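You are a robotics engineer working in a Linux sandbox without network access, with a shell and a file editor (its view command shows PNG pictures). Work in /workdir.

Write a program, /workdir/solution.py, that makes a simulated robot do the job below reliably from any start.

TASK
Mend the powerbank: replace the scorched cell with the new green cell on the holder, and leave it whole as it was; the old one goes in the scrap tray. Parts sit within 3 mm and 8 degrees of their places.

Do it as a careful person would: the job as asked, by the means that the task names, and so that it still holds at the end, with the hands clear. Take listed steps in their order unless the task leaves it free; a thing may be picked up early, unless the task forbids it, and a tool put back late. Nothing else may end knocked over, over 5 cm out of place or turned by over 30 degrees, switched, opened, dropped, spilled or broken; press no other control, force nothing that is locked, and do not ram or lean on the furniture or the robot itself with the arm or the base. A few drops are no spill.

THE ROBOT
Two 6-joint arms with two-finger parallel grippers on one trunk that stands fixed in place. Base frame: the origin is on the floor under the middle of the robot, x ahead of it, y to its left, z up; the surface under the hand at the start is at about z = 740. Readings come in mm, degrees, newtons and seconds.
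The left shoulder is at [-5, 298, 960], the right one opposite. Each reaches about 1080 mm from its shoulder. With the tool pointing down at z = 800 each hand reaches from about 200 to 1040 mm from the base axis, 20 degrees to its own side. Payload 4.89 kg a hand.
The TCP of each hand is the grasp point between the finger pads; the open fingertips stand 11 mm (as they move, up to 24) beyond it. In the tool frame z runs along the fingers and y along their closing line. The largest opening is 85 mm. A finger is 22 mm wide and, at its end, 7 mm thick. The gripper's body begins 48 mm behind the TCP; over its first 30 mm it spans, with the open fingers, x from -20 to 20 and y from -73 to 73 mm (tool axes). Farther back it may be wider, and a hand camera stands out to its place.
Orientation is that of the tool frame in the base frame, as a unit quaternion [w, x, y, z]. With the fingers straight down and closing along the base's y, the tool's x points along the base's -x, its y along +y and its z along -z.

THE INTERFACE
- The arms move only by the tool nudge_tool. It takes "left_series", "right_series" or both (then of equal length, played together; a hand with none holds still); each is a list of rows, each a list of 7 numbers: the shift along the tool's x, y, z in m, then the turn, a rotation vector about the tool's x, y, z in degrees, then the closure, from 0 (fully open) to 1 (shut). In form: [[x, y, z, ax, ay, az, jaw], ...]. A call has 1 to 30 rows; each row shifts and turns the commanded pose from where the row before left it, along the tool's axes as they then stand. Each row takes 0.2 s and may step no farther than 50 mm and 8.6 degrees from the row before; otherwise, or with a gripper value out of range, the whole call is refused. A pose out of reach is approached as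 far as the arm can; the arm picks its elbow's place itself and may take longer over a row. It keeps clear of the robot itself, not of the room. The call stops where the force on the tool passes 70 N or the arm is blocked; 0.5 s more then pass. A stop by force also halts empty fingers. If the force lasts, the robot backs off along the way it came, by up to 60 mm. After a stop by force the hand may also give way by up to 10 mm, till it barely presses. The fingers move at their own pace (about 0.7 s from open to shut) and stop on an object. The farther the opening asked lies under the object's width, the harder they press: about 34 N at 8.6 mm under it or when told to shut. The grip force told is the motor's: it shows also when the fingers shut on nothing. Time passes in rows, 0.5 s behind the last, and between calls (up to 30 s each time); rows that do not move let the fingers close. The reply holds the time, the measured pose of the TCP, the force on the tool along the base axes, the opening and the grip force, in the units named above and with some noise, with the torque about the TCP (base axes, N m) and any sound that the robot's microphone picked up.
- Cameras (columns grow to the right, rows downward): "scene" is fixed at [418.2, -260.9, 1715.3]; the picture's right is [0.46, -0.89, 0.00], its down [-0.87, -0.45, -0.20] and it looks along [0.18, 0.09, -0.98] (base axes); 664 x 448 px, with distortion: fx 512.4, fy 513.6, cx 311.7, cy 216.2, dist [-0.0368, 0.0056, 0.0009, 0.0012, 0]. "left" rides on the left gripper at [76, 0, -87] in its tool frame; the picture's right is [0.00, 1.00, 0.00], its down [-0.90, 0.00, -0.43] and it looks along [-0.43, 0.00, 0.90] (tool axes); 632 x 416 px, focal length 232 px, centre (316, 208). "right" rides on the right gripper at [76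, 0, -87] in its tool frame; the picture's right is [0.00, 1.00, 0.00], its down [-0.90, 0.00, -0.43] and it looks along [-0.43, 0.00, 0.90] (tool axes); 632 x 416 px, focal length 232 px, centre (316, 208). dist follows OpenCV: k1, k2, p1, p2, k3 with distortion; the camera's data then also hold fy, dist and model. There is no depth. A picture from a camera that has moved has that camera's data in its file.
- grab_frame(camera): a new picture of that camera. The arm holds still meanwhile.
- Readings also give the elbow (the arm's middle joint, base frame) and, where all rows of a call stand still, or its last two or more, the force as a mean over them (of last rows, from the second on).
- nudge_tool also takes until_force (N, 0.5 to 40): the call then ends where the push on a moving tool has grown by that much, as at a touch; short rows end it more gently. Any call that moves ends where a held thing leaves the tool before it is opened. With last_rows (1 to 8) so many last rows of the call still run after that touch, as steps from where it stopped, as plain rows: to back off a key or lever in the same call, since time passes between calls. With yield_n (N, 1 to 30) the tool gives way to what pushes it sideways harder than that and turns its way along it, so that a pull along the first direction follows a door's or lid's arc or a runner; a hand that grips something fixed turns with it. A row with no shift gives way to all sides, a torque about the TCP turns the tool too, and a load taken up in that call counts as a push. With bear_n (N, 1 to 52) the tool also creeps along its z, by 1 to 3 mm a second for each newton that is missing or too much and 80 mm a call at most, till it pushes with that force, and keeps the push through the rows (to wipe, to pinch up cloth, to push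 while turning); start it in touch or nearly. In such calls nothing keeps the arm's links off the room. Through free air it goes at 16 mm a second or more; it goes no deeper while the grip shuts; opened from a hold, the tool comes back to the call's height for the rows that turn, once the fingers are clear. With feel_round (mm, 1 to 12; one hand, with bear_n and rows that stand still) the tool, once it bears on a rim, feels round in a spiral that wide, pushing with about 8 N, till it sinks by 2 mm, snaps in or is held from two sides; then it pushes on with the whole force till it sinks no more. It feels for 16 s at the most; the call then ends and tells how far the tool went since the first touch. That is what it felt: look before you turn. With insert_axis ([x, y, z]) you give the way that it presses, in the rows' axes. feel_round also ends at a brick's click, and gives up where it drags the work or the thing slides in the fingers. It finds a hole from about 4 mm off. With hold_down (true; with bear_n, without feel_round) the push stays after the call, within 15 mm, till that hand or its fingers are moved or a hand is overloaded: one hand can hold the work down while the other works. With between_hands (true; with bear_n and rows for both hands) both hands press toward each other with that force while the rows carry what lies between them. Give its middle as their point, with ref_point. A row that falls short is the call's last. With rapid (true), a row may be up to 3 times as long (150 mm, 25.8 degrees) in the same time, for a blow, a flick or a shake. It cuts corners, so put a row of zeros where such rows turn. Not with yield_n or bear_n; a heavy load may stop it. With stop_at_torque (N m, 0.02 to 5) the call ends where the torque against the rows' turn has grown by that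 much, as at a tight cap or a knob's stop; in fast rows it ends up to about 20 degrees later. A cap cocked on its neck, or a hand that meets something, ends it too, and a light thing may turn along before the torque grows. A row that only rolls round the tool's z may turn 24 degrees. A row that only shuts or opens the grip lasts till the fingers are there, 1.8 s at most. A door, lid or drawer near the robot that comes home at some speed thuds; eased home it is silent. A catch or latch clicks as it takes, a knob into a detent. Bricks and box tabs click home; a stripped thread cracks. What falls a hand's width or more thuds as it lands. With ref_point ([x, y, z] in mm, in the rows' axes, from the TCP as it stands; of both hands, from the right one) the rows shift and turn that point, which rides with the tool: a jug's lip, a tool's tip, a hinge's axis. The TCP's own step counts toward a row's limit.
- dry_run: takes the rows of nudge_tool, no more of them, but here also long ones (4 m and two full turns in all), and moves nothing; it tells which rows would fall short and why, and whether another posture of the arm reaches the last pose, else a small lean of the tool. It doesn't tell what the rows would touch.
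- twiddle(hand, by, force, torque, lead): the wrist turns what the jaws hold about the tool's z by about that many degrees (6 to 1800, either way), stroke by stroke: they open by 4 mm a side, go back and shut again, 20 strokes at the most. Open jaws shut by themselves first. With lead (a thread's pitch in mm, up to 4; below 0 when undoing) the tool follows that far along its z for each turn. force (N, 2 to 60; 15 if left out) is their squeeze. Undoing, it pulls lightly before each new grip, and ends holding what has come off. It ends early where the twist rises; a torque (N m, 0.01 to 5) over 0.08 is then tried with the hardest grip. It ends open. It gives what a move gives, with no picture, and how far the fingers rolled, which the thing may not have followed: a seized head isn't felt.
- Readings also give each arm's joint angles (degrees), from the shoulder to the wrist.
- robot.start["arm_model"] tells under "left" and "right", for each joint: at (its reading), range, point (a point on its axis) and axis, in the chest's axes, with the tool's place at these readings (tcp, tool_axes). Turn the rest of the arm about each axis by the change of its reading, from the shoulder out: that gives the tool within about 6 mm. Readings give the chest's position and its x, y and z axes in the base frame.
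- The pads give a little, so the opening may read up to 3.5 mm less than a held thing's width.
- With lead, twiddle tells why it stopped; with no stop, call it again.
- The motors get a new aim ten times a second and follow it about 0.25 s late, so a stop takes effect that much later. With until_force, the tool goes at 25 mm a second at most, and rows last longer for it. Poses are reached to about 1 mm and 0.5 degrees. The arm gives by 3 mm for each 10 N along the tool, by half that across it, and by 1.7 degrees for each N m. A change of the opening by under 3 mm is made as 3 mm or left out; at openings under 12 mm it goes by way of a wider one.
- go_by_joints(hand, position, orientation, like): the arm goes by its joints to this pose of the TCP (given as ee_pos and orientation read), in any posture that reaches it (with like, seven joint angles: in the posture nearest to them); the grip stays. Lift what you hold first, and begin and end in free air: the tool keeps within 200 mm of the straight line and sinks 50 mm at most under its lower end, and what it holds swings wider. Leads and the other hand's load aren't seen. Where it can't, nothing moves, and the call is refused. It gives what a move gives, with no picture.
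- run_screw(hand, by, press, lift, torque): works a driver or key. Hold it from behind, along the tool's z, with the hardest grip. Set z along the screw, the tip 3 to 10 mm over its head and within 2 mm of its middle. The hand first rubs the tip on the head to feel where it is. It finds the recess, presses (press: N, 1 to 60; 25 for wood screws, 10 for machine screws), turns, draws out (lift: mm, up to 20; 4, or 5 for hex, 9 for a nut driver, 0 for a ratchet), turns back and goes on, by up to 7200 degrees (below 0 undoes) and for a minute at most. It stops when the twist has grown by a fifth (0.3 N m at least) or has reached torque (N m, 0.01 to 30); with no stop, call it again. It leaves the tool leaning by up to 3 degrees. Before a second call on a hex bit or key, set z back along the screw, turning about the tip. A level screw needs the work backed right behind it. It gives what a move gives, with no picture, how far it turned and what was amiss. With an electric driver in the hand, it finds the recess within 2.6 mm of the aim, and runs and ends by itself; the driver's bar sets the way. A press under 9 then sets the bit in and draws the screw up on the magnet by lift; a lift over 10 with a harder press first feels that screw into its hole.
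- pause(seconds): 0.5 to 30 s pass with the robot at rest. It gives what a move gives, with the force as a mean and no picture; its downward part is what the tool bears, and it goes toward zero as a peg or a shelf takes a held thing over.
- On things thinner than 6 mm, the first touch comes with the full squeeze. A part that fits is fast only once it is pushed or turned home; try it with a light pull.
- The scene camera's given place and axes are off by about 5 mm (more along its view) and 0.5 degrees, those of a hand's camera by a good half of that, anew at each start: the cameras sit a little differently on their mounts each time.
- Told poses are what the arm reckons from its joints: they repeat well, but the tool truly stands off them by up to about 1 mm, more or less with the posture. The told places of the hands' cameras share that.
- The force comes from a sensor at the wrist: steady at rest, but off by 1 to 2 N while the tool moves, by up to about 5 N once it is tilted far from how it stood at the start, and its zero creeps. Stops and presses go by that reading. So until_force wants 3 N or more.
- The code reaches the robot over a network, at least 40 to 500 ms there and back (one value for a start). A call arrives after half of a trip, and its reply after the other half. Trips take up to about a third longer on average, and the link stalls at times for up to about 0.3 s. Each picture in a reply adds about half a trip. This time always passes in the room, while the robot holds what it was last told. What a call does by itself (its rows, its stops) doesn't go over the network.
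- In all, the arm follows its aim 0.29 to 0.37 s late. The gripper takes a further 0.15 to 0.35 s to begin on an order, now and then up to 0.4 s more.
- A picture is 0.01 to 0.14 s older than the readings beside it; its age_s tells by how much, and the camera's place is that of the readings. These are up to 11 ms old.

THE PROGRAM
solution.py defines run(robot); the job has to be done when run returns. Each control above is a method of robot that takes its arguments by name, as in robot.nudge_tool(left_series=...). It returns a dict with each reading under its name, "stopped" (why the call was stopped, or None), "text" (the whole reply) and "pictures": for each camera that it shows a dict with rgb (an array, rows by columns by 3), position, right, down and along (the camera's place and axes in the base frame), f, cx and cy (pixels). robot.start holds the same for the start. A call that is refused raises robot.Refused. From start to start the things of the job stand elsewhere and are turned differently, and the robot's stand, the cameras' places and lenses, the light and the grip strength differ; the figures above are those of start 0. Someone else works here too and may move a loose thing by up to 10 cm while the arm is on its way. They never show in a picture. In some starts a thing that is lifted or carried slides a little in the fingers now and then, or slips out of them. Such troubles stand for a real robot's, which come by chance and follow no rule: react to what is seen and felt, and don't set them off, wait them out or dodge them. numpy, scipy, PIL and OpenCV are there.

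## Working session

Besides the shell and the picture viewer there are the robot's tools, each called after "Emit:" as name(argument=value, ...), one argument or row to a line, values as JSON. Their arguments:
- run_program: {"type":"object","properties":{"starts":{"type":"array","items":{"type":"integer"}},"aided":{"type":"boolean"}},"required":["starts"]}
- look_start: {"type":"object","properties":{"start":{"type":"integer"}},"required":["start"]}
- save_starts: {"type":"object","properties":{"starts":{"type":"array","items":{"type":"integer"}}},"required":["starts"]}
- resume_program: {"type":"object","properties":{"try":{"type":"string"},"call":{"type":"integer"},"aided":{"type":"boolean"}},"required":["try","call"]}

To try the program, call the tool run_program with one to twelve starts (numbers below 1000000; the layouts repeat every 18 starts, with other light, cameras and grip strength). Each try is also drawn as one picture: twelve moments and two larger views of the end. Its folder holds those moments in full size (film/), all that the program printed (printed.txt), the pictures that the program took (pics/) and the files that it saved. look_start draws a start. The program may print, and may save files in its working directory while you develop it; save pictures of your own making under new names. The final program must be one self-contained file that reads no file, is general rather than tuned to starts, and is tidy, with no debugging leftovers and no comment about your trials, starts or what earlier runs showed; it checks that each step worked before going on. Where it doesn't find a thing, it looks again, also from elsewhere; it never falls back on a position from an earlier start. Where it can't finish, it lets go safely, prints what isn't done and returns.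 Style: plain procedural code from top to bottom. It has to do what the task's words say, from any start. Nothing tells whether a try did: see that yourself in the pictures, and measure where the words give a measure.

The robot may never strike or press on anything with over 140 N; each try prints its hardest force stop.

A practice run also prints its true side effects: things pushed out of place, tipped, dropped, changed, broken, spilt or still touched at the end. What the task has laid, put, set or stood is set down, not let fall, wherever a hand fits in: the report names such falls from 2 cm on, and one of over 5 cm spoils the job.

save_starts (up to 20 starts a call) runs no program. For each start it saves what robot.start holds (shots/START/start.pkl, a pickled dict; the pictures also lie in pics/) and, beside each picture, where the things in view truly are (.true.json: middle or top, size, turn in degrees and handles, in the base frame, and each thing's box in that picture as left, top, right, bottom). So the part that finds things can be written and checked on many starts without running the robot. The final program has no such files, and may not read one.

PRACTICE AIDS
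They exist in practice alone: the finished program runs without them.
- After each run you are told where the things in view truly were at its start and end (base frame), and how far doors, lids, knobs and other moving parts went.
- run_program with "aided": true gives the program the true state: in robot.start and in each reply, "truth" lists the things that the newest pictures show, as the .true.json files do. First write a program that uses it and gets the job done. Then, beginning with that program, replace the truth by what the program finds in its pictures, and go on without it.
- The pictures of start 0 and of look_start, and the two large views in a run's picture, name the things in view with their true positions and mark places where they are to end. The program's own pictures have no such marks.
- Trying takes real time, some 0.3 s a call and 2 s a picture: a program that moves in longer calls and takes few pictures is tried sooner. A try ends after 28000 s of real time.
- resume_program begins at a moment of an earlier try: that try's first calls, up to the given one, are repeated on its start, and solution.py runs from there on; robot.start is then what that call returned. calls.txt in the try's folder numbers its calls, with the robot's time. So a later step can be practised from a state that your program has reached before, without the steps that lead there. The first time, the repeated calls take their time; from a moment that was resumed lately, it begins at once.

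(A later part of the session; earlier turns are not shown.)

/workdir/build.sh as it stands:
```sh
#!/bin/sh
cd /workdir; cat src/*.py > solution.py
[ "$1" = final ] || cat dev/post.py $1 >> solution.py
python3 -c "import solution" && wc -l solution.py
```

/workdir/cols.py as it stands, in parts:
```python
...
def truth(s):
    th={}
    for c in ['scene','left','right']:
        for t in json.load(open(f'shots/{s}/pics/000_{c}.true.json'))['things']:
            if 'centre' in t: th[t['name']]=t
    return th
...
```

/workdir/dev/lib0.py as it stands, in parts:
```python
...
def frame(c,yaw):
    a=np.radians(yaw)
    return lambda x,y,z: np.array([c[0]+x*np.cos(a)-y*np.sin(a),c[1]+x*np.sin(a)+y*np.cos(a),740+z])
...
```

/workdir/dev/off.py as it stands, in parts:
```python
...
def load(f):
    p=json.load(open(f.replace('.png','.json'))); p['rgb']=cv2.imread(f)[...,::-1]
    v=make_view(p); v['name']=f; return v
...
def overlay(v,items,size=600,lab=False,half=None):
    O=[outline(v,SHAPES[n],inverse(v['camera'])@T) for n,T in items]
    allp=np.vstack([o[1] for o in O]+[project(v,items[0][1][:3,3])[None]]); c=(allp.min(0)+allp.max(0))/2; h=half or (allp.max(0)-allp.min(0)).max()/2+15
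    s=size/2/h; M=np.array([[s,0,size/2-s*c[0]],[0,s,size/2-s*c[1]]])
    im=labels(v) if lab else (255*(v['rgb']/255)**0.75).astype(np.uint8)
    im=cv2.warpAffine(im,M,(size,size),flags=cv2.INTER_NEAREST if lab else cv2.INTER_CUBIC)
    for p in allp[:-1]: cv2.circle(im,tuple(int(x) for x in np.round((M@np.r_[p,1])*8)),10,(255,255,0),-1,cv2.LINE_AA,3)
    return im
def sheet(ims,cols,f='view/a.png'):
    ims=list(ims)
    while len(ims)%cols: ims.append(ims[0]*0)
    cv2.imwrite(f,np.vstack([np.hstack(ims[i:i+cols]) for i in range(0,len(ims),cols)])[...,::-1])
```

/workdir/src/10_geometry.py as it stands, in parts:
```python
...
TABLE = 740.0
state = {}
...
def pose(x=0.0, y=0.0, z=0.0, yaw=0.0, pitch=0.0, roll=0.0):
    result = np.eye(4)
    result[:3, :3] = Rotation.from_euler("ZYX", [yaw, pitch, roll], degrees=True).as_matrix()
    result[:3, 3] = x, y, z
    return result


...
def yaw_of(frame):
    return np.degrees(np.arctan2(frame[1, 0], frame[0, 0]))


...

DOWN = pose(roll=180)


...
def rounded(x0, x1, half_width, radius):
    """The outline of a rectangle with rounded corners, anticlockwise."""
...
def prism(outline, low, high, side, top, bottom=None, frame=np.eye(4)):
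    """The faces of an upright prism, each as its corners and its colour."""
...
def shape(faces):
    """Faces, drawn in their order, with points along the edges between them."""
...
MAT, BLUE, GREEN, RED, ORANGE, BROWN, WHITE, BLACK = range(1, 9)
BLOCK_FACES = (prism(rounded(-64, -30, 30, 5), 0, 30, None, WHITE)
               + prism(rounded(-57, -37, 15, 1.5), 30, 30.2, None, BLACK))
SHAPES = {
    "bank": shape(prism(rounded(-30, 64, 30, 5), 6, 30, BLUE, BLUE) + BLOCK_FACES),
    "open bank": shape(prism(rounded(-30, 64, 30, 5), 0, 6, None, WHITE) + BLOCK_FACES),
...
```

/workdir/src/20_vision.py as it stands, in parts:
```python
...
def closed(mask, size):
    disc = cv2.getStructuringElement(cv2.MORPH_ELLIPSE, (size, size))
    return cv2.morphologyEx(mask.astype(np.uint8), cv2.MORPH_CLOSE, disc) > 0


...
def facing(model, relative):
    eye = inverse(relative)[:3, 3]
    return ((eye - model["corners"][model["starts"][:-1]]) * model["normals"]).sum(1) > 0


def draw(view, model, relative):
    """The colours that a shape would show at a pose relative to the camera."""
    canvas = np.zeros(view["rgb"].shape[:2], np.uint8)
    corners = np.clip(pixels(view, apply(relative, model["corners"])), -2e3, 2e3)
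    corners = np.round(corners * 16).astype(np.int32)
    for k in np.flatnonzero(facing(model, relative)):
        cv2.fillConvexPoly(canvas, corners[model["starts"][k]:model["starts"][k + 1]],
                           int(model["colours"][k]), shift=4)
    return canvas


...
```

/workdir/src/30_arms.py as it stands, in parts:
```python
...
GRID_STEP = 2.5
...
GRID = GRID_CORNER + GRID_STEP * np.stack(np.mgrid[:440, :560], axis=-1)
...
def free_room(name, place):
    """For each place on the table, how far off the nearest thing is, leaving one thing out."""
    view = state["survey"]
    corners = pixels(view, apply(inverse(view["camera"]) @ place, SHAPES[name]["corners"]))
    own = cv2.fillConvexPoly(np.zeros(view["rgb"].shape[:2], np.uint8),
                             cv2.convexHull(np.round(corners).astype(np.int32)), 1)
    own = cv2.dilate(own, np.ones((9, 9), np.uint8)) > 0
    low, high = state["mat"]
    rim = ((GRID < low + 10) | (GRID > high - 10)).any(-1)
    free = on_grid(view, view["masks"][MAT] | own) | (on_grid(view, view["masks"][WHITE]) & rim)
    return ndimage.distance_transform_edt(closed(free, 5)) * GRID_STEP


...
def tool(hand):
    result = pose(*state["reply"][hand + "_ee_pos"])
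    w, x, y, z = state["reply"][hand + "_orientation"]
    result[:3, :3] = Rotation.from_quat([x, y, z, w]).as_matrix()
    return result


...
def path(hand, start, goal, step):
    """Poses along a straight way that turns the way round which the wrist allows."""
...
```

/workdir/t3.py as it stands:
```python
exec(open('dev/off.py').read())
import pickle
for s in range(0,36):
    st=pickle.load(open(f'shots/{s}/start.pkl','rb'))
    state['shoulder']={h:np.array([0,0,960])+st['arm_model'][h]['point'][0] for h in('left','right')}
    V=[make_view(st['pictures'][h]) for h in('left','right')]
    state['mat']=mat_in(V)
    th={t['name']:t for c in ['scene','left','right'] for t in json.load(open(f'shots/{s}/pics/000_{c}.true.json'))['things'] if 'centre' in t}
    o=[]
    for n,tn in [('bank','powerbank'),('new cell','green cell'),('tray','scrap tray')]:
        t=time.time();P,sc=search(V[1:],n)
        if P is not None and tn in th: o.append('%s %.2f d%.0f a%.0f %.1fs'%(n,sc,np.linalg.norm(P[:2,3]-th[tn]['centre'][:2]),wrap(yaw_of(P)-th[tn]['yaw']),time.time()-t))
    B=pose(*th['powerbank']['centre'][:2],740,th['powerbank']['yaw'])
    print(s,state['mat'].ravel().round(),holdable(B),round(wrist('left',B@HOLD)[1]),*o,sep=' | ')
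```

View /workdir/view/a.png

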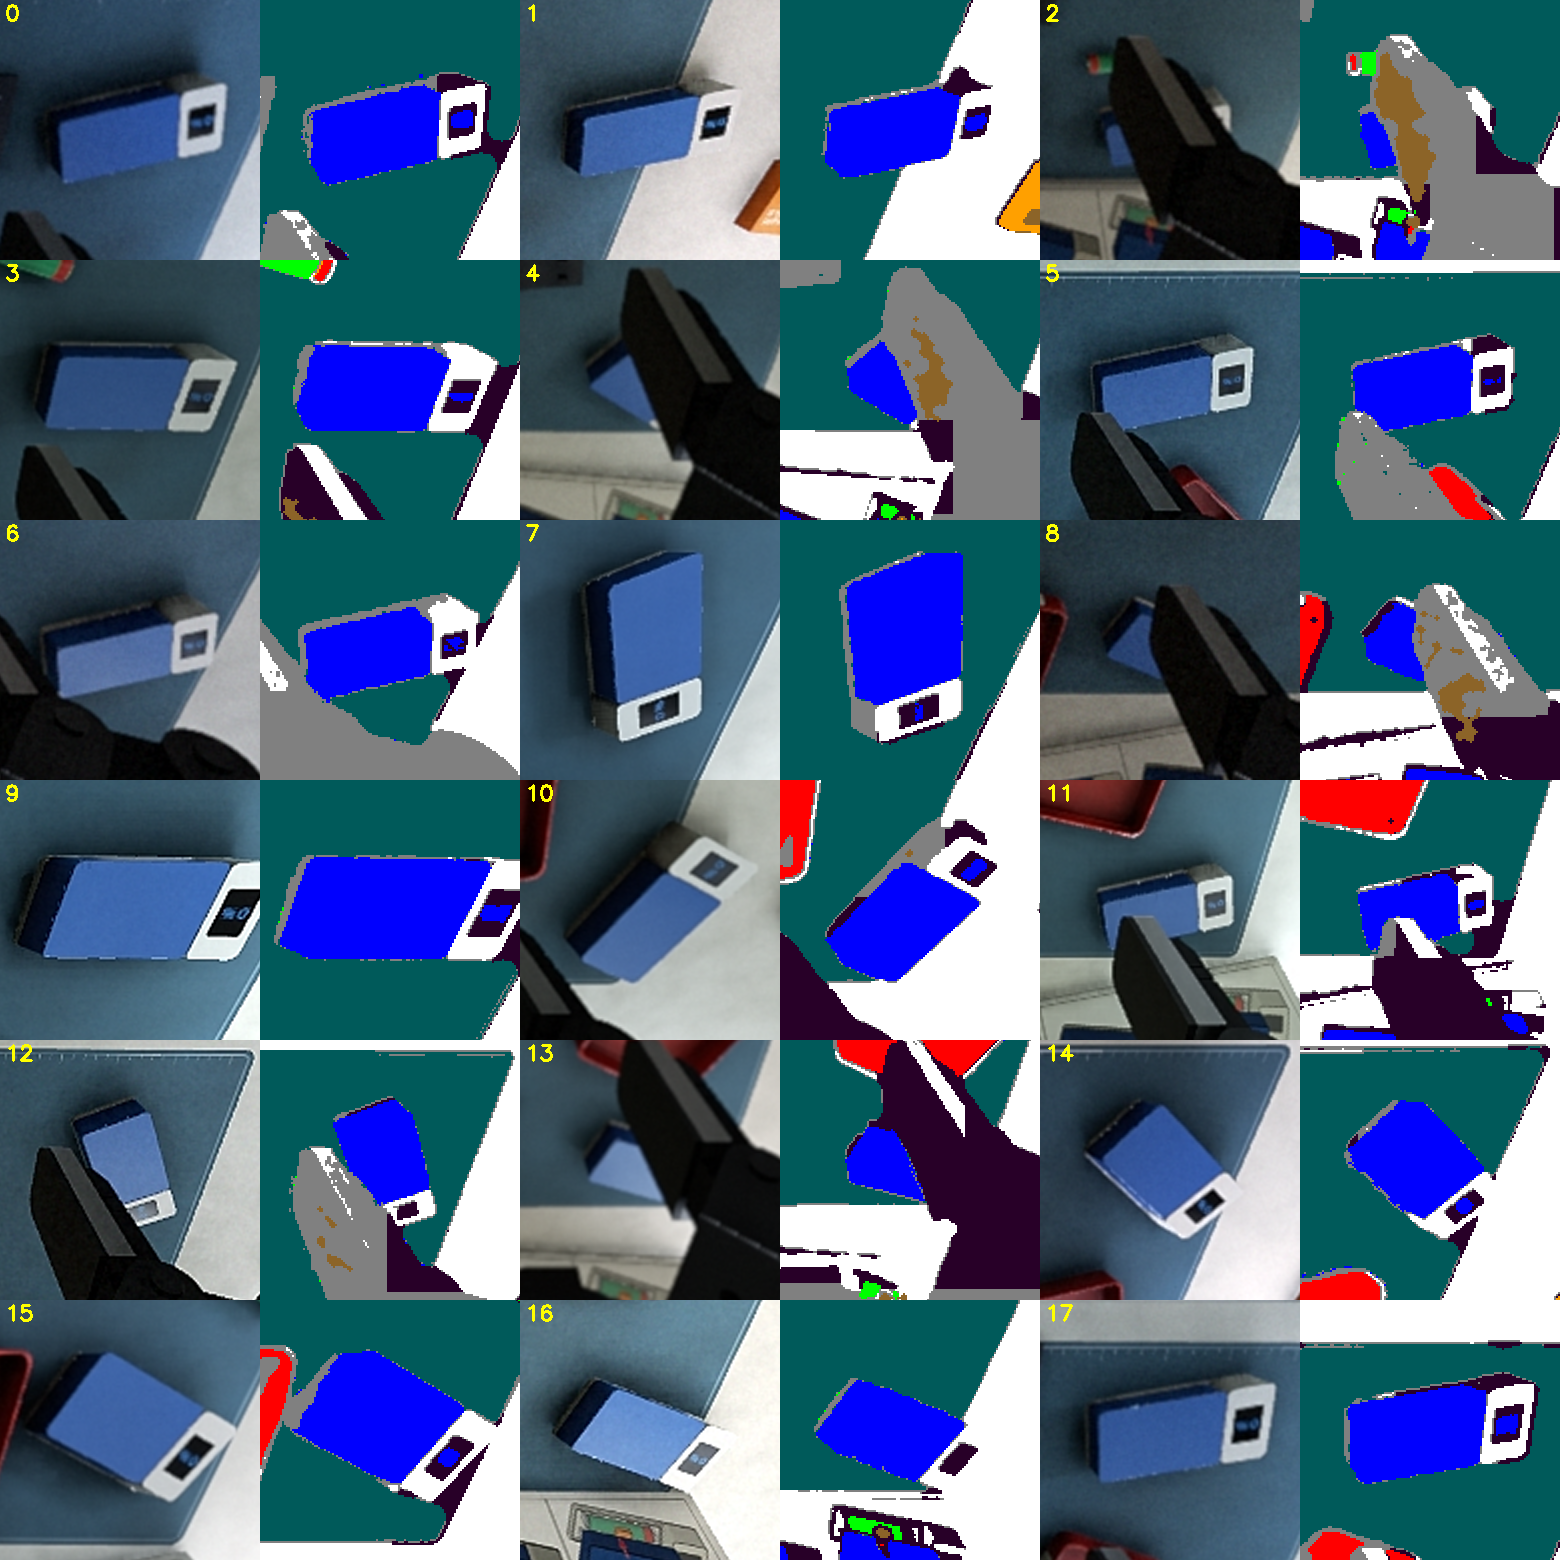

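```bash
cd /workdir && python3 - <<'EOF'
p='src/20_vision.py'; s=open(p).read()
s=s.replace("for k in np.flatnonzero(facing(model, relative)):",'for k in np.flatnonzero(model["colours"] * facing(model, relative)):')
open(p,'w').write(s)
p='src/10_geometry.py'; s=open(p).read()
s=s.replace('''SHAPES = {
    "bank": shape(prism(rounded(-30, 64, 30, 5), 6, 30, BLUE, BLUE) + BLOCK_FACES),''','''SHUT_LID_FACES = [(corners, colour if corners[:, 0].max() > -26 else None)
                  for corners, colour in prism(rounded(-30, 64, 30, 5), 6, 30, BLUE, BLUE)]
SHAPES = {
    "bank": shape(SHUT_LID_FACES + BLOCK_FACES),''')
open(p,'w').write(s)
EOF
python3 t3.py | cut -d'|' -f1,5,6 | sed 's/ 0..s//g' | paste - - ; ./build.sh
```

```text
0 | bank 0.93 d3 a0 | new cell 0.84 d4 a1 	1 | bank 0.93 d1 a0 | new cell 0.81 d1 a1
2 | bank 0.42 d83 a-81 | new cell 0.27 d18 a100 	3 | bank 0.92 d1 a0 | new cell 0.83 d1 a0 
4 | bank 0.54 d35 a-28 | new cell 0.66 d3 a-0	5 | bank 0.89 d3 a0 | new cell 0.82 d5 a-0
6 | bank 0.91 d2 a-1 | new cell 0.70 d2 a-0 	7 | bank 0.93 d2 a0 | new cell 0.83 d3 a0 
8 | bank 0.48 d34 a-69 | new cell 0.76 d2 a1 	9 | bank 0.96 d7 a1 | new cell 0.73 d8 a-1 
10 | bank 0.95 d4 a1 | new cell 0.87 d1 a0 	11 | bank 0.46 d16 a-52 | new cell 0.80 d6 a1 
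12 | bank 0.75 d4 a-1 | new cell 0.80 d3 a0 	13 | bank 0.60 d33 a-43 | new cell 0.75 d2 a-0 
14 | bank 0.93 d4 a-0 | new cell 0.89 d6 a0 	15 | bank 0.93 d1 a0 | new cell 0.80 d2 a-0 
16 | bank 0.93 d8 a-1 | new cell 0.80 d4 a-1 	17 | bank 0.94 d6 a0 | new cell 0.83 d4 a0 
18 | bank 0.92 d4 a0 | new cell 0.78 d4 a1 	19 | bank 0.93 d2 a-0 | new cell 0.82 d1 a-0 
20 | bank 0.47 d35 a-86 | new cell 0.73 d1 a-0 	21 | bank 0.92 d5 a-0 | new cell 0.74 d4 a-0 
22 | bank 0.74 d4 a0 | new cell 0.48 d6 a1 	23 | bank 0.91 d2 a1 | new cell 0.82 d2 a-0 
24 | bank 0.32 d62 a-19 | new cell 0.85 d2 a0 	25 | bank 0.92 d1 a-0 | new cell 0.78 d1 a0 
26 | bank 0.43 d60 a-38 | new cell 0.72 d6 a0	27 | bank 0.92 d2 a1 | tray 0.83 d4 a180
28 | bank 0.88 d5 a0 | new cell 0.85 d6 a-0 	29 | bank 0.37 d67 a-119 | new cell 0.75 d6 a0 
30 | bank 0.92 d1 a-0 | new cell 0.85 d1 a0 	31 | bank 0.93 d2 a-0 | new cell 0.79 d0 a0 
32 | bank 0.96 d3 a0 | new cell 0.87 d2 a0 	33 | bank 0.92 d4 a1 | new cell 0.58 d3 a-0 
34 | bank 0.92 d5 a-1 | new cell 0.81 d4 a-0 	35 | bank 0.92 d4 a0 | new cell 0.78 d2 a-0
1316 solution.py
```

Emit:
run_program(
  starts=[0],
  aided=true,
)

```text
start 0: the program ran to its end; ended at 142 s after 93 calls; force stops 0; side effects: none; picture: runs/008_start0/film.png
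truly, at the start (base frame, mm): powerbank middle [500.0, -126.0, 755.0], turned -74.0 degrees; green cell middle [661.0, -405.0, 749.0], turned 96.0 degrees; powerbank lid middle [504.0, -142.0, 758.0], turned -74.0 degrees; scrap tray top [697.0, -275.0, 743.0], turned -178.0 degrees; black charger box middle [505.0, 140.0, 753.0], turned -96.0 degrees; holder middle [507.0, -272.0, 747.0], turned -93.0 degrees; orange cable box middle [625.0, 140.0, 749.0], turned -96.0 degrees; brown mailer right inner wall middle [515.0, 241.0, 741.0], turned to 0.0 degrees (shut 90.0, open 0.0); brown mailer right wall top middle [515.0, 275.0, 741.0], turned to 0.0 degrees (shut 90.0, open 0.0); scrap tray middle [697.0, -275.0, 754.0], turned 2.0 degrees; brown mailer right outer wall middle [515.0, 310.0, 741.0], turned to -0.0 degrees (shut 90.0, open 0.0); brown mailer right back ear middle [604.0, 319.0, 741.0], turned to -0.0 degrees (shut 90.0, open 0.0)
truly, at the end (base frame, mm): powerbank middle [500.0, -126.0, 755.0], turned -74.0 degrees; green cell middle [661.0, -405.0, 749.0], turned 96.0 degrees; cell clamp middle [505.0, -142.0, 755.0], turned -74.0 degrees; powerbank lid middle [539.0, -140.0, 764.0], turned -69.0 degrees; scorched cell middle [491.0, -146.0, 751.0], turned -74.0 degrees; scrap tray top [697.0, -275.0, 743.0], turned -178.0 degrees; holder middle [507.0, -272.0, 747.0], turned -93.0 degrees; scrap tray middle [697.0, -275.0, 754.0], turned 2.0 degrees; brown mailer right inner wall middle [515.0, 241.0, 741.0], turned to 0.0 degrees (shut 90.0, open 0.0); black charger box middle [505.0, 140.0, 753.0], turned -96.0 degrees; brown mailer right wall top middle [515.0, 275.0, 741.0], turned to 0.0 degrees (shut 90.0, open 0.0); brown mailer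 right outer wall middle [515.0, 310.0, 741.0], turned to -0.0 degrees (shut 90.0, open 0.0); brown mailer right front ear middle [426.0, 319.0, 741.0], turned to -0.0 degrees (shut 90.0, open 0.0); brown mailer right back ear middle [604.0, 319.0, 741.0], turned to -0.0 degrees (shut 90.0, open 0.0); orange cable box middle [625.0, 140.0, 749.0], turned -96.0 degrees; brown mailer front wall middle [425.0, 440.0, 741.0], turned to 0.0 degrees (shut 90.0, open 0.0)
truly, parts that move: brown mailer right inner wall turns from 90 (shut) to 0 (open) degrees: 0 at the start, 0 to 0 on the way, 0 at the end; brown mailer right wall top turns from 90 (shut) to 0 (open) degrees: 0 at the start, 0 to 0 on the way, 0 at the end; brown mailer right outer wall turns from 90 (shut) to 0 (open) degrees: -0 at the start, -0 to -0 on the way, -0 at the end; brown mailer right back ear turns from 90 (shut) to 0 (open) degrees: -0 at the start, -0 to -0 on the way, -0 at the end; brown mailer right front ear turns from 90 (shut) to 0 (open) degrees: -0 at the start, -0 to -0 on the way, -0 at the end; brown mailer front wall turns from 90 (shut) to 0 (open) degrees: 0 at the start, 0 to 0 on the way, 0 at the end; brown mailer right lid wing turns from 90 (shut) to 0 (open) degrees: 0 at the start, 0 to 0 on the way, 0 at the end; brown mailer back wall turns from 90 (shut) to 0 (open) degrees: -0 at the start, -0 to -0 on the way, -0 at the end
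[50] Trying again: something is in the way under the lid.
[55] Trying again: something is in the way under the lid.
[60] Trying again: something is in the way under the lid.
[65] Trying again: something is in the way under the lid.
[70] Trying again: something is in the way under the lid.
[75] Trying again: something is in the way under the lid.
[80] Stopped: something is in the way under the lid. Not done: take off the lid; take out the clamp; find the scorched cell; lay the scorched cell in the scrap tray; put in the new cell; check the other cell; press the clamp home; press the lid home; leave the powerbank where it lay.
```

```bash
cd /workdir && cat > lg.sh <<'EOF'
#!/bin/sh
# lg.sh run [from] [to]
f=$(ls -d /workdir/runs/$1*|head -1)/log.txt
awk -v a=${2:-0} -v b=${3:-99999} '{ if (match($0,/^ *#[0-9]+/)) { s=substr($0,RSTART,RLENGTH); gsub(/[ #]/,"",s); n=s+0 } if (n>=a && n<=b) print }' $f
EOF
chmod +x lg.sh; ./lg.sh 008 0 56 | sed 's/pic \(right\|left\).*/pic \1/' | cut -c1-210
```

```text
> persist find_mat
 > find_mat
  #1 4.3 l (470.4 229.8 989.2 -100.2 -55.0 0.3) F [-2.2, -0.4, -0.1] w 85.1 0.0
  #2 7.1 r (549.6 -251.9 1049.9 -179.9 0.1 0.1) F [-0.1, -0.2, -0.4] w 85.1 0.2
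   #3 pic right
   state mat[[387.5, -500.0], [730.0, -2.5]] left(0.0 0.0 0.0 0.0 0.0 0.0) right(0.0 0.0 0.0 0.0 0.0 0.0)
> persist calibrate
 > calibrate
  > locate bank
   = search [v3] bank [] -> [(498.3 -124.6 742.0 -73.6 0.1 -0.1),0.86] 
   #4 10.2 r (513.3 -89.6 845.5 179.5 -0.1 -0.1) F [-0.5, -0.5, -0.1] w 85.1 0.1
    #5 pic right
   #6 12.8 r (514.8 -159.1 845.4 -180.0 -0.1 -0.2) F [0.0, 0.2, -0.1] w 85.1 0.1
    #7 pic right
   = search [v5,v7] bank [] -> [(497.4 -125.0 746.3 -74.1 -0.6 0.1),0.96] 
  = locate -> (497.4 -125.0 746.3 -74.1 -0.6 0.1) 
  #8 14.7 r (496.6 -124.3 870.0 -180.0 0.2 0.3) F [0.0, -0.2, -0.7] w 85.1 0.1
   #9 pic right
  #10 17.9 r (497.8 -125.1 799.3 110.2 -0.3 0.2) F [-0.2, 0.3, 0.0] w 85.1 0.0
   #11 pic right
  #12 21.1 r (497.9 -124.9 795.0 -179.8 -0.0 0.1) F [-0.4, -0.1, 0.1] w 85.1 0.0
   #13 pic right
  #14 22.7 r (497.7 -125.3 800.1 -179.9 -0.0 0.1) F [-0.1, 0.3, -0.4] w 85.1 0.0
  #15 25.4 r (497.6 -125.3 800.1 -110.0 0.2 0.1) F [0.1, 0.0, -0.3] w 85.1 0.0
   #16 pic right
  ~ refine bank [v9] d (0.1 0.2 -0.0 0.0 -0.0 0.0) like 0.96
  ~ refine bank [v11] d (0.1 -0.2 0.0 0.1 0.0 0.0) like 0.91
  ~ refine bank [v13] d (-0.4 0.0 0.0 -0.3 -0.0 -0.0) like 0.89
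  ~ refine bank [v16] d (0.2 -0.0 -0.0 0.1 0.0 0.0) like 0.92
   state mat[[387.5, -500.0], [730.0, -2.5]] bank(499.8 -125.6 740.0 -74.2 -0.6 0.1) left(0.0 0.0 0.0 0.0 0.0 0.0) right(-0.8 0.5 6.7 0.0 0.1 0.3)
> persist take_off lid
 > hold_bank
  > let_go_of_bank
  > locate bank
   #17 27.1 r (497.4 -125.2 815.1 -109.9 0.3 0.1) F [0.1, 0.2, -0.6] w 85.1 0.1
   #18 29.8 r (514.7 -90.0 845.1 -179.9 -0.0 0.3) F [-0.1, 0.2, -0.3] w 85.1 0.2
    #19 pic right
   #20 31.5 r (514.3 -160.5 844.1 179.8 -0.2 -0.3) F [0.0, -0.3, -0.9] w 85.1 0.0
    #21 pic right
   = search [v19,v21] bank [] -> [(499.9 -125.2 740.1 -74.1 -0.5 0.0),0.93] 
  = locate -> (499.9 -125.2 740.1 -74.1 -0.5 0.0) 
  #22 34.3 r (552.5 -250.9 1051.1 179.8 0.3 -0.0) F [-0.3, 0.0, -0.7] w 85.1 0.1
   #23 pic right
  > make_room (499.9 -125.2 740.0 -74.1 -0.5 0.0)
  = make_room -> (499.9 -125.2 740.0 -74.1 -0.5 0.0) 
  #24 38.5 r (503.2 -142.0 824.4 -73.7 -0.8 -0.3) F [-0.2, 0.4, -0.1] w 85.1 0.0
  #25 41.0 l (477.0 -42.6 850.5 -73.9 -55.5 -0.0) F [-1.3, 0.1, 0.4] w 78.4 0.1
  #26 42.8 l (475.7 -42.2 782.1 -74.1 -55.8 0.1) F [-1.0, -0.7, 0.7] w 78.4 0.1
  > still_there bank (499.9 -125.2 740.0 -74.1 -0.5 0.0)
    #27 pic right
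   ~ refine bank [v27] d (0.1 -0.4 -0.0 -0.4 -0.0 -0.0) like 0.90
  #28 45.9 l (484.2 -70.1 762.3 -73.7 -55.2 -0.2) F [-1.0, -0.1, 0.7] w 78.4 0.0
  #29 48.3 l (484.7 -69.7 762.4 -74.0 -55.2 -0.2) F [-1.0, -0.5, 0.2] w 59.9 33.7
   #30 pic right
  #31 49.9 r (501.3 -129.1 795.2 -73.9 -0.3 0.0) F [0.4, -0.1, 0.0] w 85.1 0.1
   #32 pic right
  ~ refine bank [v30,v32] d (0.3 0.4 -0.0 -0.4 -0.0 -0.0) like 0.86 0.86
   #33 pic left
   state mat[[387.5, -500.0], [730.0, -2.5]] bank(500.4 -125.4 740.0 -74.5 -0.5 0.0) left(1.3 2.8 0.3 0.2 0.1 -0.1) right(-0.8 0.5 6.7 0.0 0.1 0.3)
 #34 52.0 r (500.5 -129.3 814.7 -73.7 -0.3 0.2) F [-0.2, -0.1, -0.6] w 85.1 0.1
 #35 55.8 r (551.8 -250.8 1051.1 179.5 0.2 0.1) F [0.4, 0.1, -0.4] w 85.1 0.1
  #36 pic right
 > hold_bank
   state mat[[387.5, -500.0], [730.0, -2.5]] bank(500.4 -125.4 740.0 -74.5 -0.5 0.0) left(1.3 2.8 0.3 0.2 0.1 -0.1) right(-0.8 0.5 6.7 0.0 0.1 0.3)
 #37 60.0 r (503.7 -141.3 825.1 -74.1 -0.6 -0.1) F [0.0, 0.0, 0.2] w 85.1 0.0
  #38 pic right
  #39 pic left
 > sits [v38,v39] lid
  ~ refine lid [v38,v39] d (0.2 -0.1 0.2 -0.0 0.7 -0.6) like 0.87 0.80
 = sits -> True 
 > pull_out lid
  #40 62.4 r (503.7 -141.2 825.0 -74.3 -0.5 -0.1) F [0.2, 0.0, 0.1] w 74.4 0.1
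  #41 64.1 r (505.0 -141.0 791.5 -74.3 -0.5 -0.1) F [0.3, 0.0, -0.3] w 74.0 0.0
  #42 65.3 r (505.0 -142.1 791.5 -74.8 -0.5 -0.1) F [0.1, -0.1, 0.1] w 74.0 0.0
  #43 66.5 r (504.6 -141.1 790.5 -74.3 -0.6 0.0) F [-0.2, 0.2, 0.1] w 74.0 0.1
  #44 69.2 r (504.7 -141.2 768.6 -74.3 -0.5 -0.1) F [0.2, 0.0, -0.2] w 74.0 0.2
  #45 71.3 r (504.9 -141.2 769.0 -74.5 -0.6 0.2) F [0.5, 0.0, -0.1] w 59.9 33.6
  #46 73.6 r (504.8 -141.2 778.6 -74.5 -0.6 0.2) F [0.1, 0.2, -0.5] w 59.9 33.4 heard: pop
  #47 75.3 r (504.8 -141.2 804.0 -74.5 -0.6 0.2) F [0.2, -0.3, -1.0] w 59.9 32.9
 > set_aside
  = choose_spot lid -> (544.5 -143.0 752.0 -74.5 0.0 0.0) 
  #48 76.8 r (544.6 -142.9 802.4 -74.5 -0.2 -0.0) F [0.5, 0.0, -0.9] w 59.9 33.6
  > in_hand
    #49 pic right
   ~ refine lid [v49] d (0.1 -0.2 -0.8 0.3 0.1 -0.5) like 0.87
  = in_hand -> (0.4 0.2 11.6 -0.3 -0.2 179.3) 
  > set_down (544.5 -143.0 752.0 -74.5 0.0 0.0)
   #50 79.1 r (544.4 -142.1 789.9 -74.5 -0.0 0.3) F [0.8, 0.4, 1.7] w 59.9 33.4 stopped in row 5 (right hand): TOUCH
 PRINT Trying again: something is in the way under the lid.
 > empty_hand
  #51 81.4 r (544.0 -142.6 799.7 -74.5 0.0 0.4) F [0.1, 0.5, -1.2] w 59.9 33.6
  #52 82.5 r (544.9 -142.1 803.7 -74.5 0.0 0.4) F [0.0, -0.1, -1.0] w 59.9 33.3
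  > set_aside
   = choose_spot lid -> (544.5 -143.0 752.0 -74.5 0.0 0.0) 
   #53 83.8 r (543.9 -142.5 803.5 -75.0 -0.5 0.4) F [0.2, -0.2, -0.9] w 59.9 33.8
   > in_hand
     #54 pic right
    ~ refine lid [v54] d (-0.0 -0.1 0.2 -0.0 -0.0 0.1) like 0.90
   = in_hand -> (0.3 0.3 11.4 -0.3 -0.2 179.4) 
   > set_down (544.5 -143.0 752.0 -74.5 0.0 0.0)
    #55 86.1 r (544.3 -142.4 790.3 -75.0 -0.3 0.4) F [0.6, -0.1, 1.0] w 59.9 33.5 stopped in row 5 (right hand): TOUCH
 PRINT Trying again: something is in the way under the lid.
 > empty_hand
  #56 88.4 r (544.3 -142.2 799.6 -75.0 -0.3 0.8) F [0.3, 0.1, -1.0] w 59.9 33.8
```

View /workdir/runs/008_start0/film.png

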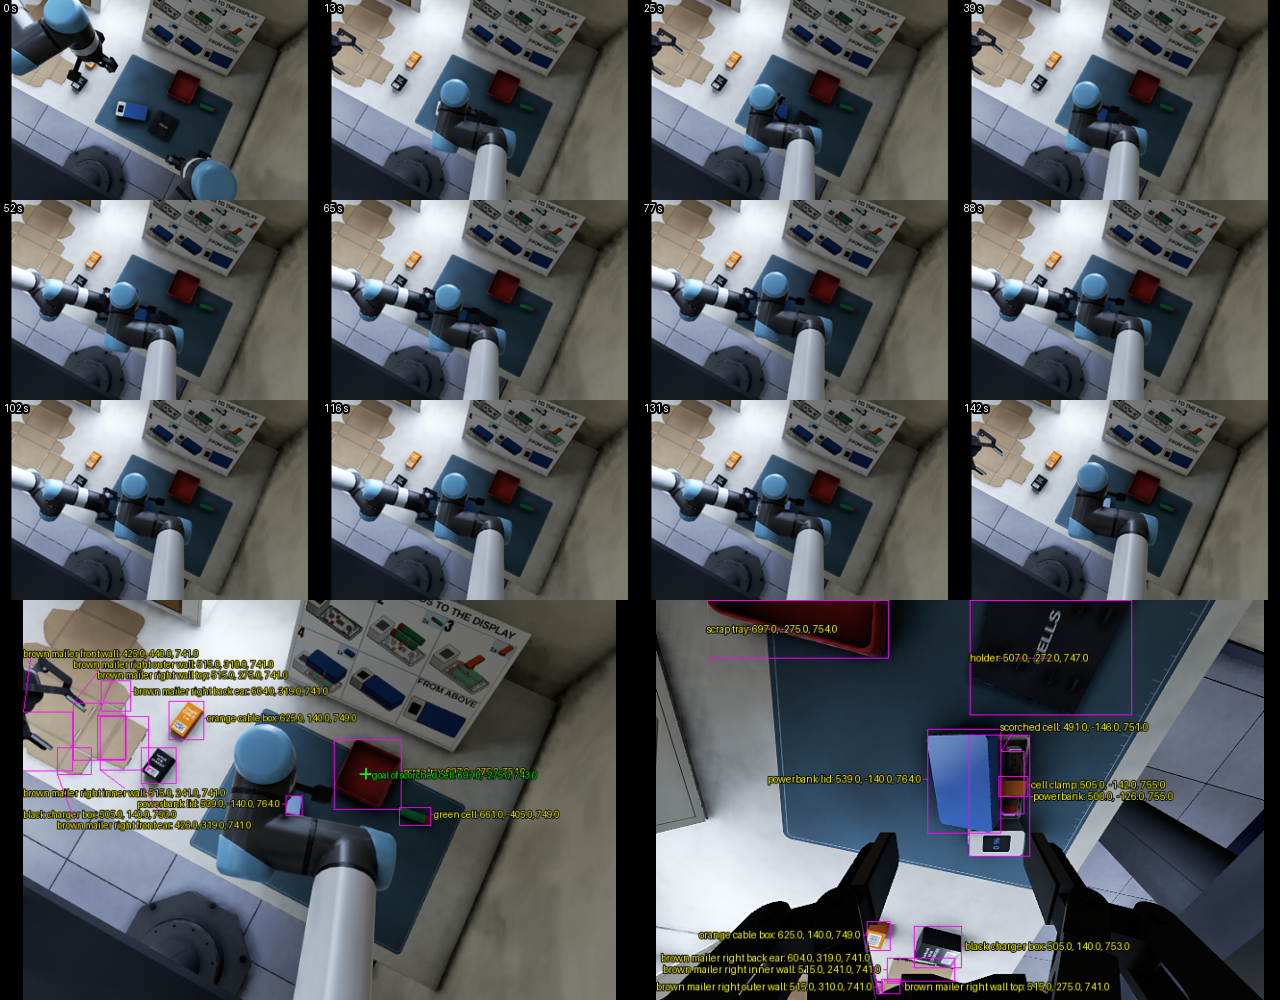

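```bash
cd /workdir && python3 - <<'EOF'
p='src/10_geometry.py'; s=open(p).read()
s=s.replace('''DOWN = pose(roll=180)
''','''def on_table(frame):
    return pose(*frame[:2, 3], TABLE, yaw_of(frame))


DOWN = pose(roll=180)
''')
open(p,'w').write(s)
import re
for p in ['src/40_look.py','src/50_steps.py']:
    s=open(p).read()
    s=re.sub(r'at_height\((locate\([^,]*\)), 0\)',r'on_table(\1)',s)
    open(p,'w').write(s)
p='src/30_arms.py'; s=open(p).read()
s=s.replace('''    return ndimage.distance_transform_edt(closed(free, 5)) * GRID_STEP
''','''    if name != "bank":
        free &= (np.abs((GRID - state["bank"][:2, 3]) @ state["bank"][:2, :2]) > (66, 32)).any(-1)
    return ndimage.distance_transform_edt(closed(free, 5)) * GRID_STEP
''')
open(p,'w').write(s)
EOF
grep -n "on_table" src/* | wc -l; ./build.sh
```

```text
6
1322 solution.py
```

Emit:
run_program(
  starts=[0],
  aided=true,
)

```text
start 0: the program ran to its end; ended at 374 s after 234 calls; force stops 0; side effects: none; picture: runs/009_start0/film.png
truly, at the start (base frame, mm): powerbank middle [500.0, -126.0, 755.0], turned -74.0 degrees; green cell middle [661.0, -405.0, 749.0], turned 96.0 degrees; powerbank lid middle [504.0, -142.0, 758.0], turned -74.0 degrees; scrap tray top [697.0, -275.0, 743.0], turned -178.0 degrees; black charger box middle [505.0, 140.0, 753.0], turned -96.0 degrees; holder middle [507.0, -272.0, 747.0], turned -93.0 degrees; orange cable box middle [625.0, 140.0, 749.0], turned -96.0 degrees; brown mailer right inner wall middle [515.0, 241.0, 741.0], turned to 0.0 degrees (shut 90.0, open 0.0); brown mailer right wall top middle [515.0, 275.0, 741.0], turned to 0.0 degrees (shut 90.0, open 0.0); scrap tray middle [697.0, -275.0, 754.0], turned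 2.0 degrees; brown mailer right outer wall middle [515.0, 310.0, 741.0], turned to -0.0 degrees (shut 90.0, open 0.0); brown mailer right back ear middle [604.0, 319.0, 741.0], turned to -0.0 degrees (shut 90.0, open 0.0)
truly, at the end (base frame, mm): powerbank middle [500.0, -126.0, 755.0], turned -74.0 degrees; powerbank lid middle [504.0, -142.0, 758.0], turned -74.0 degrees; scorched cell middle [696.0, -275.0, 753.0], turned -89.0 degrees; scrap tray top [697.0, -275.0, 743.0], turned -178.0 degrees; holder middle [507.0, -272.0, 747.0], turned -93.0 degrees; brown mailer right inner wall middle [515.0, 241.0, 741.0], turned to 0.0 degrees (shut 90.0, open 0.0); black charger box middle [505.0, 140.0, 753.0], turned -96.0 degrees; brown mailer right wall top middle [515.0, 275.0, 741.0], turned to 0.0 degrees (shut 90.0, open 0.0); scrap tray middle [697.0, -275.0, 754.0], turned 2.0 degrees; brown mailer right outer wall middle [515.0, 310.0, 741.0], turned to -0.0 degrees (shut 90.0, open 0.0); brown mailer right front ear middle [426.0, 319.0, 741.0], turned to -0.0 degrees (shut 90.0, open 0.0); brown mailer right back ear middle [604.0, 319.0, 741.0], turned to -0.0 degrees (shut 90.0, open 0.0); orange cable box middle [625.0, 140.0, 749.0], turned -96.0 degrees; brown mailer middle [515.0, 440.0, 741.0], turned -90.0 degrees; brown mailer front wall middle [425.0, 440.0, 741.0], turned to 0.0 degrees (shut 90.0, open 0.0); brown mailer right lid wing middle [695.0, 330.0, 741.0], turned to 0.0 degrees (shut 90.0, open 0.0)
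truly, parts that move: brown mailer right inner wall turns from 90 (shut) to 0 (open) degrees: 0 at the start, 0 to 0 on the way, 0 at the end; brown mailer right wall top turns from 90 (shut) to 0 (open) degrees: 0 at the start, 0 to 0 on the way, 0 at the end; brown mailer right outer wall turns from 90 (shut) to 0 (open) degrees: -0 at the start, -0 to -0 on the way, -0 at the end; brown mailer right back ear turns from 90 (shut) to 0 (open) degrees: -0 at the start, -0 to -0 on the way, -0 at the end; brown mailer right front ear turns from 90 (shut) to 0 (open) degrees: -0 at the start, -0 to -0 on the way, -0 at the end; brown mailer front wall turns from 90 (shut) to 0 (open) degrees: 0 at the start, 0 to 0 on the way, 0 at the end; brown mailer right lid wing turns from 90 (shut) to 0 (open) degrees: 0 at the start, 0 to 0 on the way, 0 at the end; brown mailer back wall turns from 90 (shut) to 0 (open) degrees: -0 at the start, -0 to -0 on the way, -0 at the end
[89] Trying again: the fingers met something on the way to the old cell.
[233] The powerbank is mended.
```

```bash
cd /workdir && ./lg.sh 009 56 234 | sed 's/pic \(right\|left\).*/pic \1/' | grep -v 'pic \|state mat\|> hold_bank' | grep  '~\|=\|heard\|stopped\|PRINT\|persist' | cut -c1-170
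```

```text
  ~ refine clamp [v58,v59] d (-0.2 0.2 0.3 -0.1 -0.6 -0.1) like 0.91 0.86
 = sits -> True 
  #66 109.2 r (503.5 -142.2 780.9 -74.5 -0.1 -0.1) F [0.2, 0.2, -0.7] w 52.2 33.6 heard: pop
  = choose_spot clamp -> (616.5 -183.0 752.0 -74.3 0.0 0.0) 
   ~ refine clamp [v69] d (-3.0 -0.4 -3.2 0.0 -2.2 -0.4) like 0.72
  = in_hand -> (-3.0 0.5 20.4 -0.2 2.1 179.6) 
   #71 118.9 r (617.8 -187.0 770.0 -74.5 2.2 0.2) F [0.3, 0.2, 0.2] w 52.2 33.6 stopped in row 11 (right hand): TOUCH
> persist find_scorched_side
> persist scrap_old_cell
  = search [v56] tray [] -> [(696.2 -276.0 739.0 0.1 0.3 -0.0),0.94] 
  = search [v79,v81] tray [] -> [(696.2 -274.6 739.5 1.4 0.7 -0.3),0.92] 
 = locate -> (696.2 -274.6 739.5 1.4 0.7 -0.3) 
  ~ refine old cell [v83,v84] d (-0.7 0.5 -0.3 0.1 0.5 -0.0) like 0.79 0.91
 = sits -> True 
  #89 146.2 r (490.3 -145.8 774.5 -74.3 -0.1 0.2) F [-0.4, 0.0, 0.8] w 21.1 0.0 stopped in row 9 (right hand): TOUCH
 PRINT Trying again: the fingers met something on the way to the old cell.
  = search [v92,v94] tray [] -> [(696.1 -274.5 739.2 1.5 0.6 -0.2),0.92] 
 = locate -> (696.1 -274.5 739.2 1.5 0.6 -0.2) 
  ~ refine old cell [v96,v97] d (-0.7 0.3 -0.3 -0.1 0.6 -0.0) like 0.78 0.91
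 = sits -> True 
 = search [v107] tray -> [(696.1 -274.9 738.8 1.7 0.1 -0.3),0.65] 
  #109 182.7 r (696.3 -274.9 774.8 -88.7 -0.1 -0.4) F [0.0, -0.1, -0.2] w 17.8 33.7 stopped in row 6 (right hand): TOUCH
  = search [v114,v116] tray [] -> [(696.0 -274.7 739.1 1.4 0.5 -0.2),0.85] 
 = locate -> (696.0 -274.7 739.1 1.4 0.5 -0.2) 
  = search [v118,v120] old cell [(517.6 -138.3 751.5 -74.3 -0.0 0.0)] -> [(696.2 -274.4 752.7 -90.1 -1.1 0.0),0.85] 
 = locate -> (696.2 -274.4 752.7 -90.1 -1.1 0.0) 
> persist put_in new cell
   = search [v56] new cell [(696.2 -274.4 752.7 -90.1 -1.1 0.0),(517.6 -138.3 751.5 -74.3 -0.0 0.0)] -> [(659.1 -406.3 749.2 96.1 0.0 0.0),0.85] 
   = search [v122,v124] new cell [(696.2 -274.4 752.7 -90.1 -1.1 0.0),(517.6 -138.3 751.5 -74.3 -0.0 0.0)] -> [(660.2 -405.3 750.7 97.9 -4.3 0.0),0.88] 
  = locate -> (660.2 -405.3 750.7 97.9 -4.3 0.0) 
  = choose_grip new cell -> [(660.4 -406.9 771.9 97.9 -4.3 180.0),18,27] 
   = choose_grip new cell -> [(660.4 -406.9 771.9 97.9 -4.3 180.0),18,27] 
    ~ refine new cell [v126] d (-0.5 -0.6 0.0 -1.3 -0.0 -0.1) like 0.79
  ~ refine new cell [v136,v137] d (-1.4 0.2 -1.4 -0.1 4.0 0.4) like 0.52 0.46
  ~ refine new cell [v136,v137] d (-2.2 -0.1 2.6 1.1 4.6 0.8) like 0.31 0.35
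  ~ refine new cell [v136,v137] d (0.4 0.1 2.6 0.4 -8.0 0.4) like 0.42 0.32
  ~ refine new cell [v136,v137] d (4.6 0.1 6.6 -0.0 -15.8 0.4) like 0.52 0.46
  ~ refine new cell [v136,v137] d (-0.7 0.1 -3.3 0.5 11.7 0.5) like 0.41 0.32
  ~ refine new cell [v136,v137] d (6.5 0.2 -1.3 -0.1 4.0 0.4) like 0.52 0.46
  ~ refine new cell [v136,v137] d (6.8 0.2 1.0 -0.1 -15.7 0.4) like 0.53 0.46
  ~ refine new cell [v136,v137] d (-6.2 0.1 5.0 0.4 11.8 0.5) like 0.42 0.32
  ~ refine new cell [v136,v137] d (-1.4 0.1 4.6 -0.0 4.1 0.4) like 0.52 0.46
  ~ refine new cell [v136,v137] d (-2.7 0.2 3.8 -0.1 -15.7 0.4) like 0.54 0.46
  ~ refine new cell [v136,v137] d (-0.5 0.3 1.2 -0.1 18.0 0.3) like 0.46 0.42
  ~ refine new cell [v136,v137] d (-1.4 0.2 -1.4 -0.1 4.0 0.4) like 0.52 0.46
  ~ refine new cell [v136,v137] d (-0.7 0.2 -1.8 -0.1 -15.7 0.4) like 0.54 0.46
  ~ refine new cell [v136,v137] d (5.5 0.1 2.6 0.1 -2.7 0.4) like 0.42 0.26
  ~ refine new cell [v136,v137] d (-9.2 0.2 4.5 -0.2 4.3 0.4) like 0.55 0.46
  ~ refine new cell [v136,v137] d (-9.4 0.3 1.4 -0.4 -14.8 0.5) like 0.60 0.46
  ~ refine new cell [v136,v137] d (-9.3 0.2 2.0 -0.1 23.8 0.3) like 0.52 0.46
  ~ refine new cell [v136,v137] d (-9.3 0.2 -1.4 -0.1 4.0 0.4) like 0.53 0.46
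  ~ refine new cell [v136,v137] d (-3.6 0.8 2.5 -2.0 0.1 1.1) like 0.54 0.22
 = in_hand -> (-0.3 -0.3 22.3 0.2 -5.0 -179.4) 
  ~ refine new cell [v141,v142] d (-1.3 -0.3 -0.1 0.2 -1.1 0.3) like 0.57 0.45
  ~ refine new cell [v141,v142] d (-1.8 -0.5 5.1 0.4 -8.0 0.5) like 0.26 0.32
  ~ refine new cell [v141,v142] d (6.7 -0.4 4.6 0.1 1.7 0.3) like 0.60 0.34
  ~ refine new cell [v141,v142] d (4.1 -0.5 5.7 0.0 -15.2 0.3) like 0.55 0.33
  ~ refine new cell [v141,v142] d (-0.3 -0.7 -1.7 0.9 3.4 0.6) like 0.36 0.32
  ~ refine new cell [v141,v142] d (6.6 -0.3 -0.1 0.2 -1.1 0.3) like 0.56 0.45
  ~ refine new cell [v141,v142] d (6.2 -0.5 0.2 -0.1 -15.7 0.3) like 0.57 0.34
  ~ refine new cell [v141,v142] d (0.8 -0.3 6.0 0.2 18.8 0.4) like 0.57 0.45
  ~ refine new cell [v141,v142] d (-1.3 -0.3 5.9 0.2 -1.1 0.3) like 0.58 0.45
  ~ refine new cell [v141,v142] d (-3.2 -0.4 3.4 -0.0 -16.7 0.3) like 0.59 0.33
  ~ refine new cell [v141,v142] d (-1.3 -0.3 0.4 0.2 18.7 0.4) like 0.57 0.45
  ~ refine new cell [v141,v142] d (-1.3 -0.3 -0.1 0.2 -1.1 0.3) like 0.57 0.45
  ~ refine new cell [v141,v142] d (-1.2 -0.3 -0.5 0.2 -20.9 0.2) like 0.58 0.45
  ~ refine new cell [v141,v142] d (-6.7 -0.3 8.7 0.2 18.8 0.4) like 0.57 0.45
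  ~ refine new cell [v141,v142] d (-9.2 -0.3 5.9 0.2 -1.0 0.3) like 0.58 0.45
  ~ refine new cell [v141,v142] d (-10.5 -0.3 2.4 0.1 -20.6 0.3) like 0.59 0.45
  ~ refine new cell [v141,v142] d (-8.7 -0.3 3.1 0.2 18.8 0.4) like 0.57 0.46
  ~ refine new cell [v141,v142] d (-9.2 -0.3 -0.1 0.2 -0.9 0.3) like 0.58 0.45
  ~ refine new cell [v141,v142] d (-4.4 0.3 4.9 -1.9 -1.0 1.0) like 0.52 0.21
 = in_hand -> (-1.4 0.0 22.3 0.1 -4.4 -179.1) 
 #146 240.3 r (491.2 -145.0 773.9 -74.4 -4.5 -0.6) F [-0.2, -0.1, 0.4] w 18.1 33.4 stopped in row 17 (right hand): TOUCH
  ~ refine new cell [v151,v152] d (-0.3 -0.5 0.5 0.0 -1.3 -0.0) like 0.75 0.70
 = sits -> True 
> persist check_good_cell
  ~ refine good cell [v154,v155] d (-0.4 0.4 0.3 -1.4 -0.9 -0.0) like 0.73 0.61
 = sits -> True 
> persist put_in clamp
   = search [v157,v159] clamp [] -> [(617.2 -186.2 753.1 105.5 3.6 1.5),0.95] 1.0s
  = locate -> (617.2 -186.2 753.1 -74.5 -3.6 -1.5) 1.1s
  = choose_grip clamp -> [(617.4 -185.0 770.1 -74.5 -3.6 178.5),52,64] 
   = choose_grip clamp -> [(617.4 -185.0 770.1 -74.5 -3.6 178.5),52,64] 
    ~ refine clamp [v161] d (-0.8 -0.5 0.0 -1.9 0.0 -0.1) like 0.86
  ~ refine clamp [v171,v172] d (-0.2 0.6 -0.9 -0.7 4.8 1.6) like 0.81 0.88
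 = in_hand -> (0.4 -0.6 18.4 0.6 -4.8 -178.4) 
  ~ refine clamp [v176,v177] d (-0.7 -0.2 -0.1 -0.3 1.5 -0.5) like 0.83 0.85
 = in_hand -> (-0.3 -0.4 18.5 0.9 -6.3 -178.9) 
 #181 288.5 r (503.5 -140.1 777.1 -73.2 -6.5 -0.9) F [0.1, 0.1, 0.2] w 52.2 34.0 stopped in row 9 (right hand): TOUCH
  #183 294.3 r (504.5 -140.5 772.4 -72.9 -5.9 -1.5) F [-5.0, 2.6, 23.7] w 52.2 33.7 heard: snap
 = press_home -> True 
  ~ refine clamp [v189,v190] d (-0.1 0.1 0.3 0.7 1.1 0.2) like 0.88 0.91
 = sits -> True 
> persist put_in lid
   = search [v192,v194] lid [] -> [(609.3 -87.4 752.6 105.7 -0.9 0.9),0.90] 
  = locate -> (609.3 -87.4 752.6 -74.3 0.9 -0.9) 
  = choose_grip lid -> [(609.6 -87.5 763.6 -74.3 0.9 179.1),60,74] 
   = choose_grip lid -> [(609.6 -87.5 763.6 -74.3 0.9 179.1),60,74] 
    ~ refine lid [v196] d (-0.0 -0.2 -0.0 -1.0 0.0 0.0) like 0.90
  ~ refine lid [v206,v207] d (-0.0 -0.7 -1.1 -0.4 -0.6 0.5) like 0.88 0.88
 = in_hand -> (-0.4 0.7 11.6 0.2 0.7 -179.4) 
  ~ refine lid [v211,v212] d (-0.4 0.5 0.6 0.1 -0.4 -0.3) like 0.88 0.88
 = in_hand -> (-0.8 0.2 11.0 0.1 1.0 -179.7) 
 #216 343.4 r (505.0 -142.6 770.4 -74.1 0.9 -0.3) F [0.2, 0.0, 0.8] w 59.9 33.7 stopped in row 21 (right hand): TOUCH
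  #218 349.2 r (505.2 -142.5 768.8 -73.9 1.0 -0.3) F [-5.3, -2.7, 25.7] w 59.9 33.5 heard: snap
 = press_home -> True 
  ~ refine lid [v224,v225] d (0.1 -0.1 0.4 0.0 0.2 -0.5) like 0.89 0.80
 = sits -> True 
> persist put_bank_back
  = search [v231,v233] bank [] -> [(499.8 -125.5 740.1 -74.3 -0.4 0.1),0.95] 
 = locate -> (499.8 -125.5 740.1 -74.3 -0.4 0.1) 
PRINT The powerbank is mended.
```

```bash
cd /workdir && ls runs/009_start0/pics | head -8; ls runs/009_start0/pics | wc -l; cat >> dev/off.py <<'EOF'
import pickle,re
class Run:
    def __init__(s,n):
        s.d=glob.glob('/workdir/runs/%03d_*'%n)[0]
        s.state=pickle.load(open(s.d+'/state.pkl','rb')); state.update(s.state)
        s.lines=open(s.d+'/log.txt').read().split('\n')
        files=sorted(f for f in glob.glob(s.d+'/pics/*.png') if not os.path.basename(f).startswith('000_'))
        s.files={}; s.tool={}; s.truth={}; k=0; last=None
        for l in s.lines:
            m=re.match(r' *#(\d+) pic (\w+)(.*)',l)
            if m:
                s.files[int(m[1])]=files[k]; assert m[2] in files[k]; k+=1; s.tool[int(m[1])]=last
                s.truth[int(m[1])]={a:pose(*eval(b),int(c)) for a,b,c in re.findall(r'(\w+)(\[.*?\]) (-?\d+)',m[3])}
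            m=re.match(r' *#(\d+) \S+ r \((.*?)\)',l)
            if m: last=pose(*map(float,m[2].split()))@DOWN
    def view(s,n):
        v=load(s.files[n]); v['camera']=v['told']@s.state['mount']['left' if 'left' in s.files[n] else 'right']; return v
EOF
cat > t5.py <<'EOF'
exec(open('dev/off.py').read())
R=Run(9)
ims=[]
for name,ns,held in [('new cell',(141,142),pose(-1.4,0,22.3,0.1,-4.4,-179.1)),('clamp',(176,177),pose(-0.3,-0.4,18.5,0.9,-6.3,-178.9))]:
    for n in ns:
        v=R.view(n); T=R.tool[n]@held
        ims+=[overlay(v,[(name,T)],400),overlay(v,[(name,T)],400,lab=True)]
for name,ns,T in [('new cell',(122,124),pose(660.2,-405.3,750.7,97.9,-4.3,0)),('clamp',(157,159),pose(617.2,-186.2,753.1,-74.5,-3.6,-1.5))]:
    for n in ns:
        v=R.view(n)
        ims+=[overlay(v,[(name,T)],400),overlay(v,[(name,T)],400,lab=True)]
sheet(ims,4)
EOF
python3 t5.py
```

```text
000_left.json
000_left.png
000_right.json
000_right.png
000_scene.json
000_scene.png
004_right.json
004_right.png
142
```

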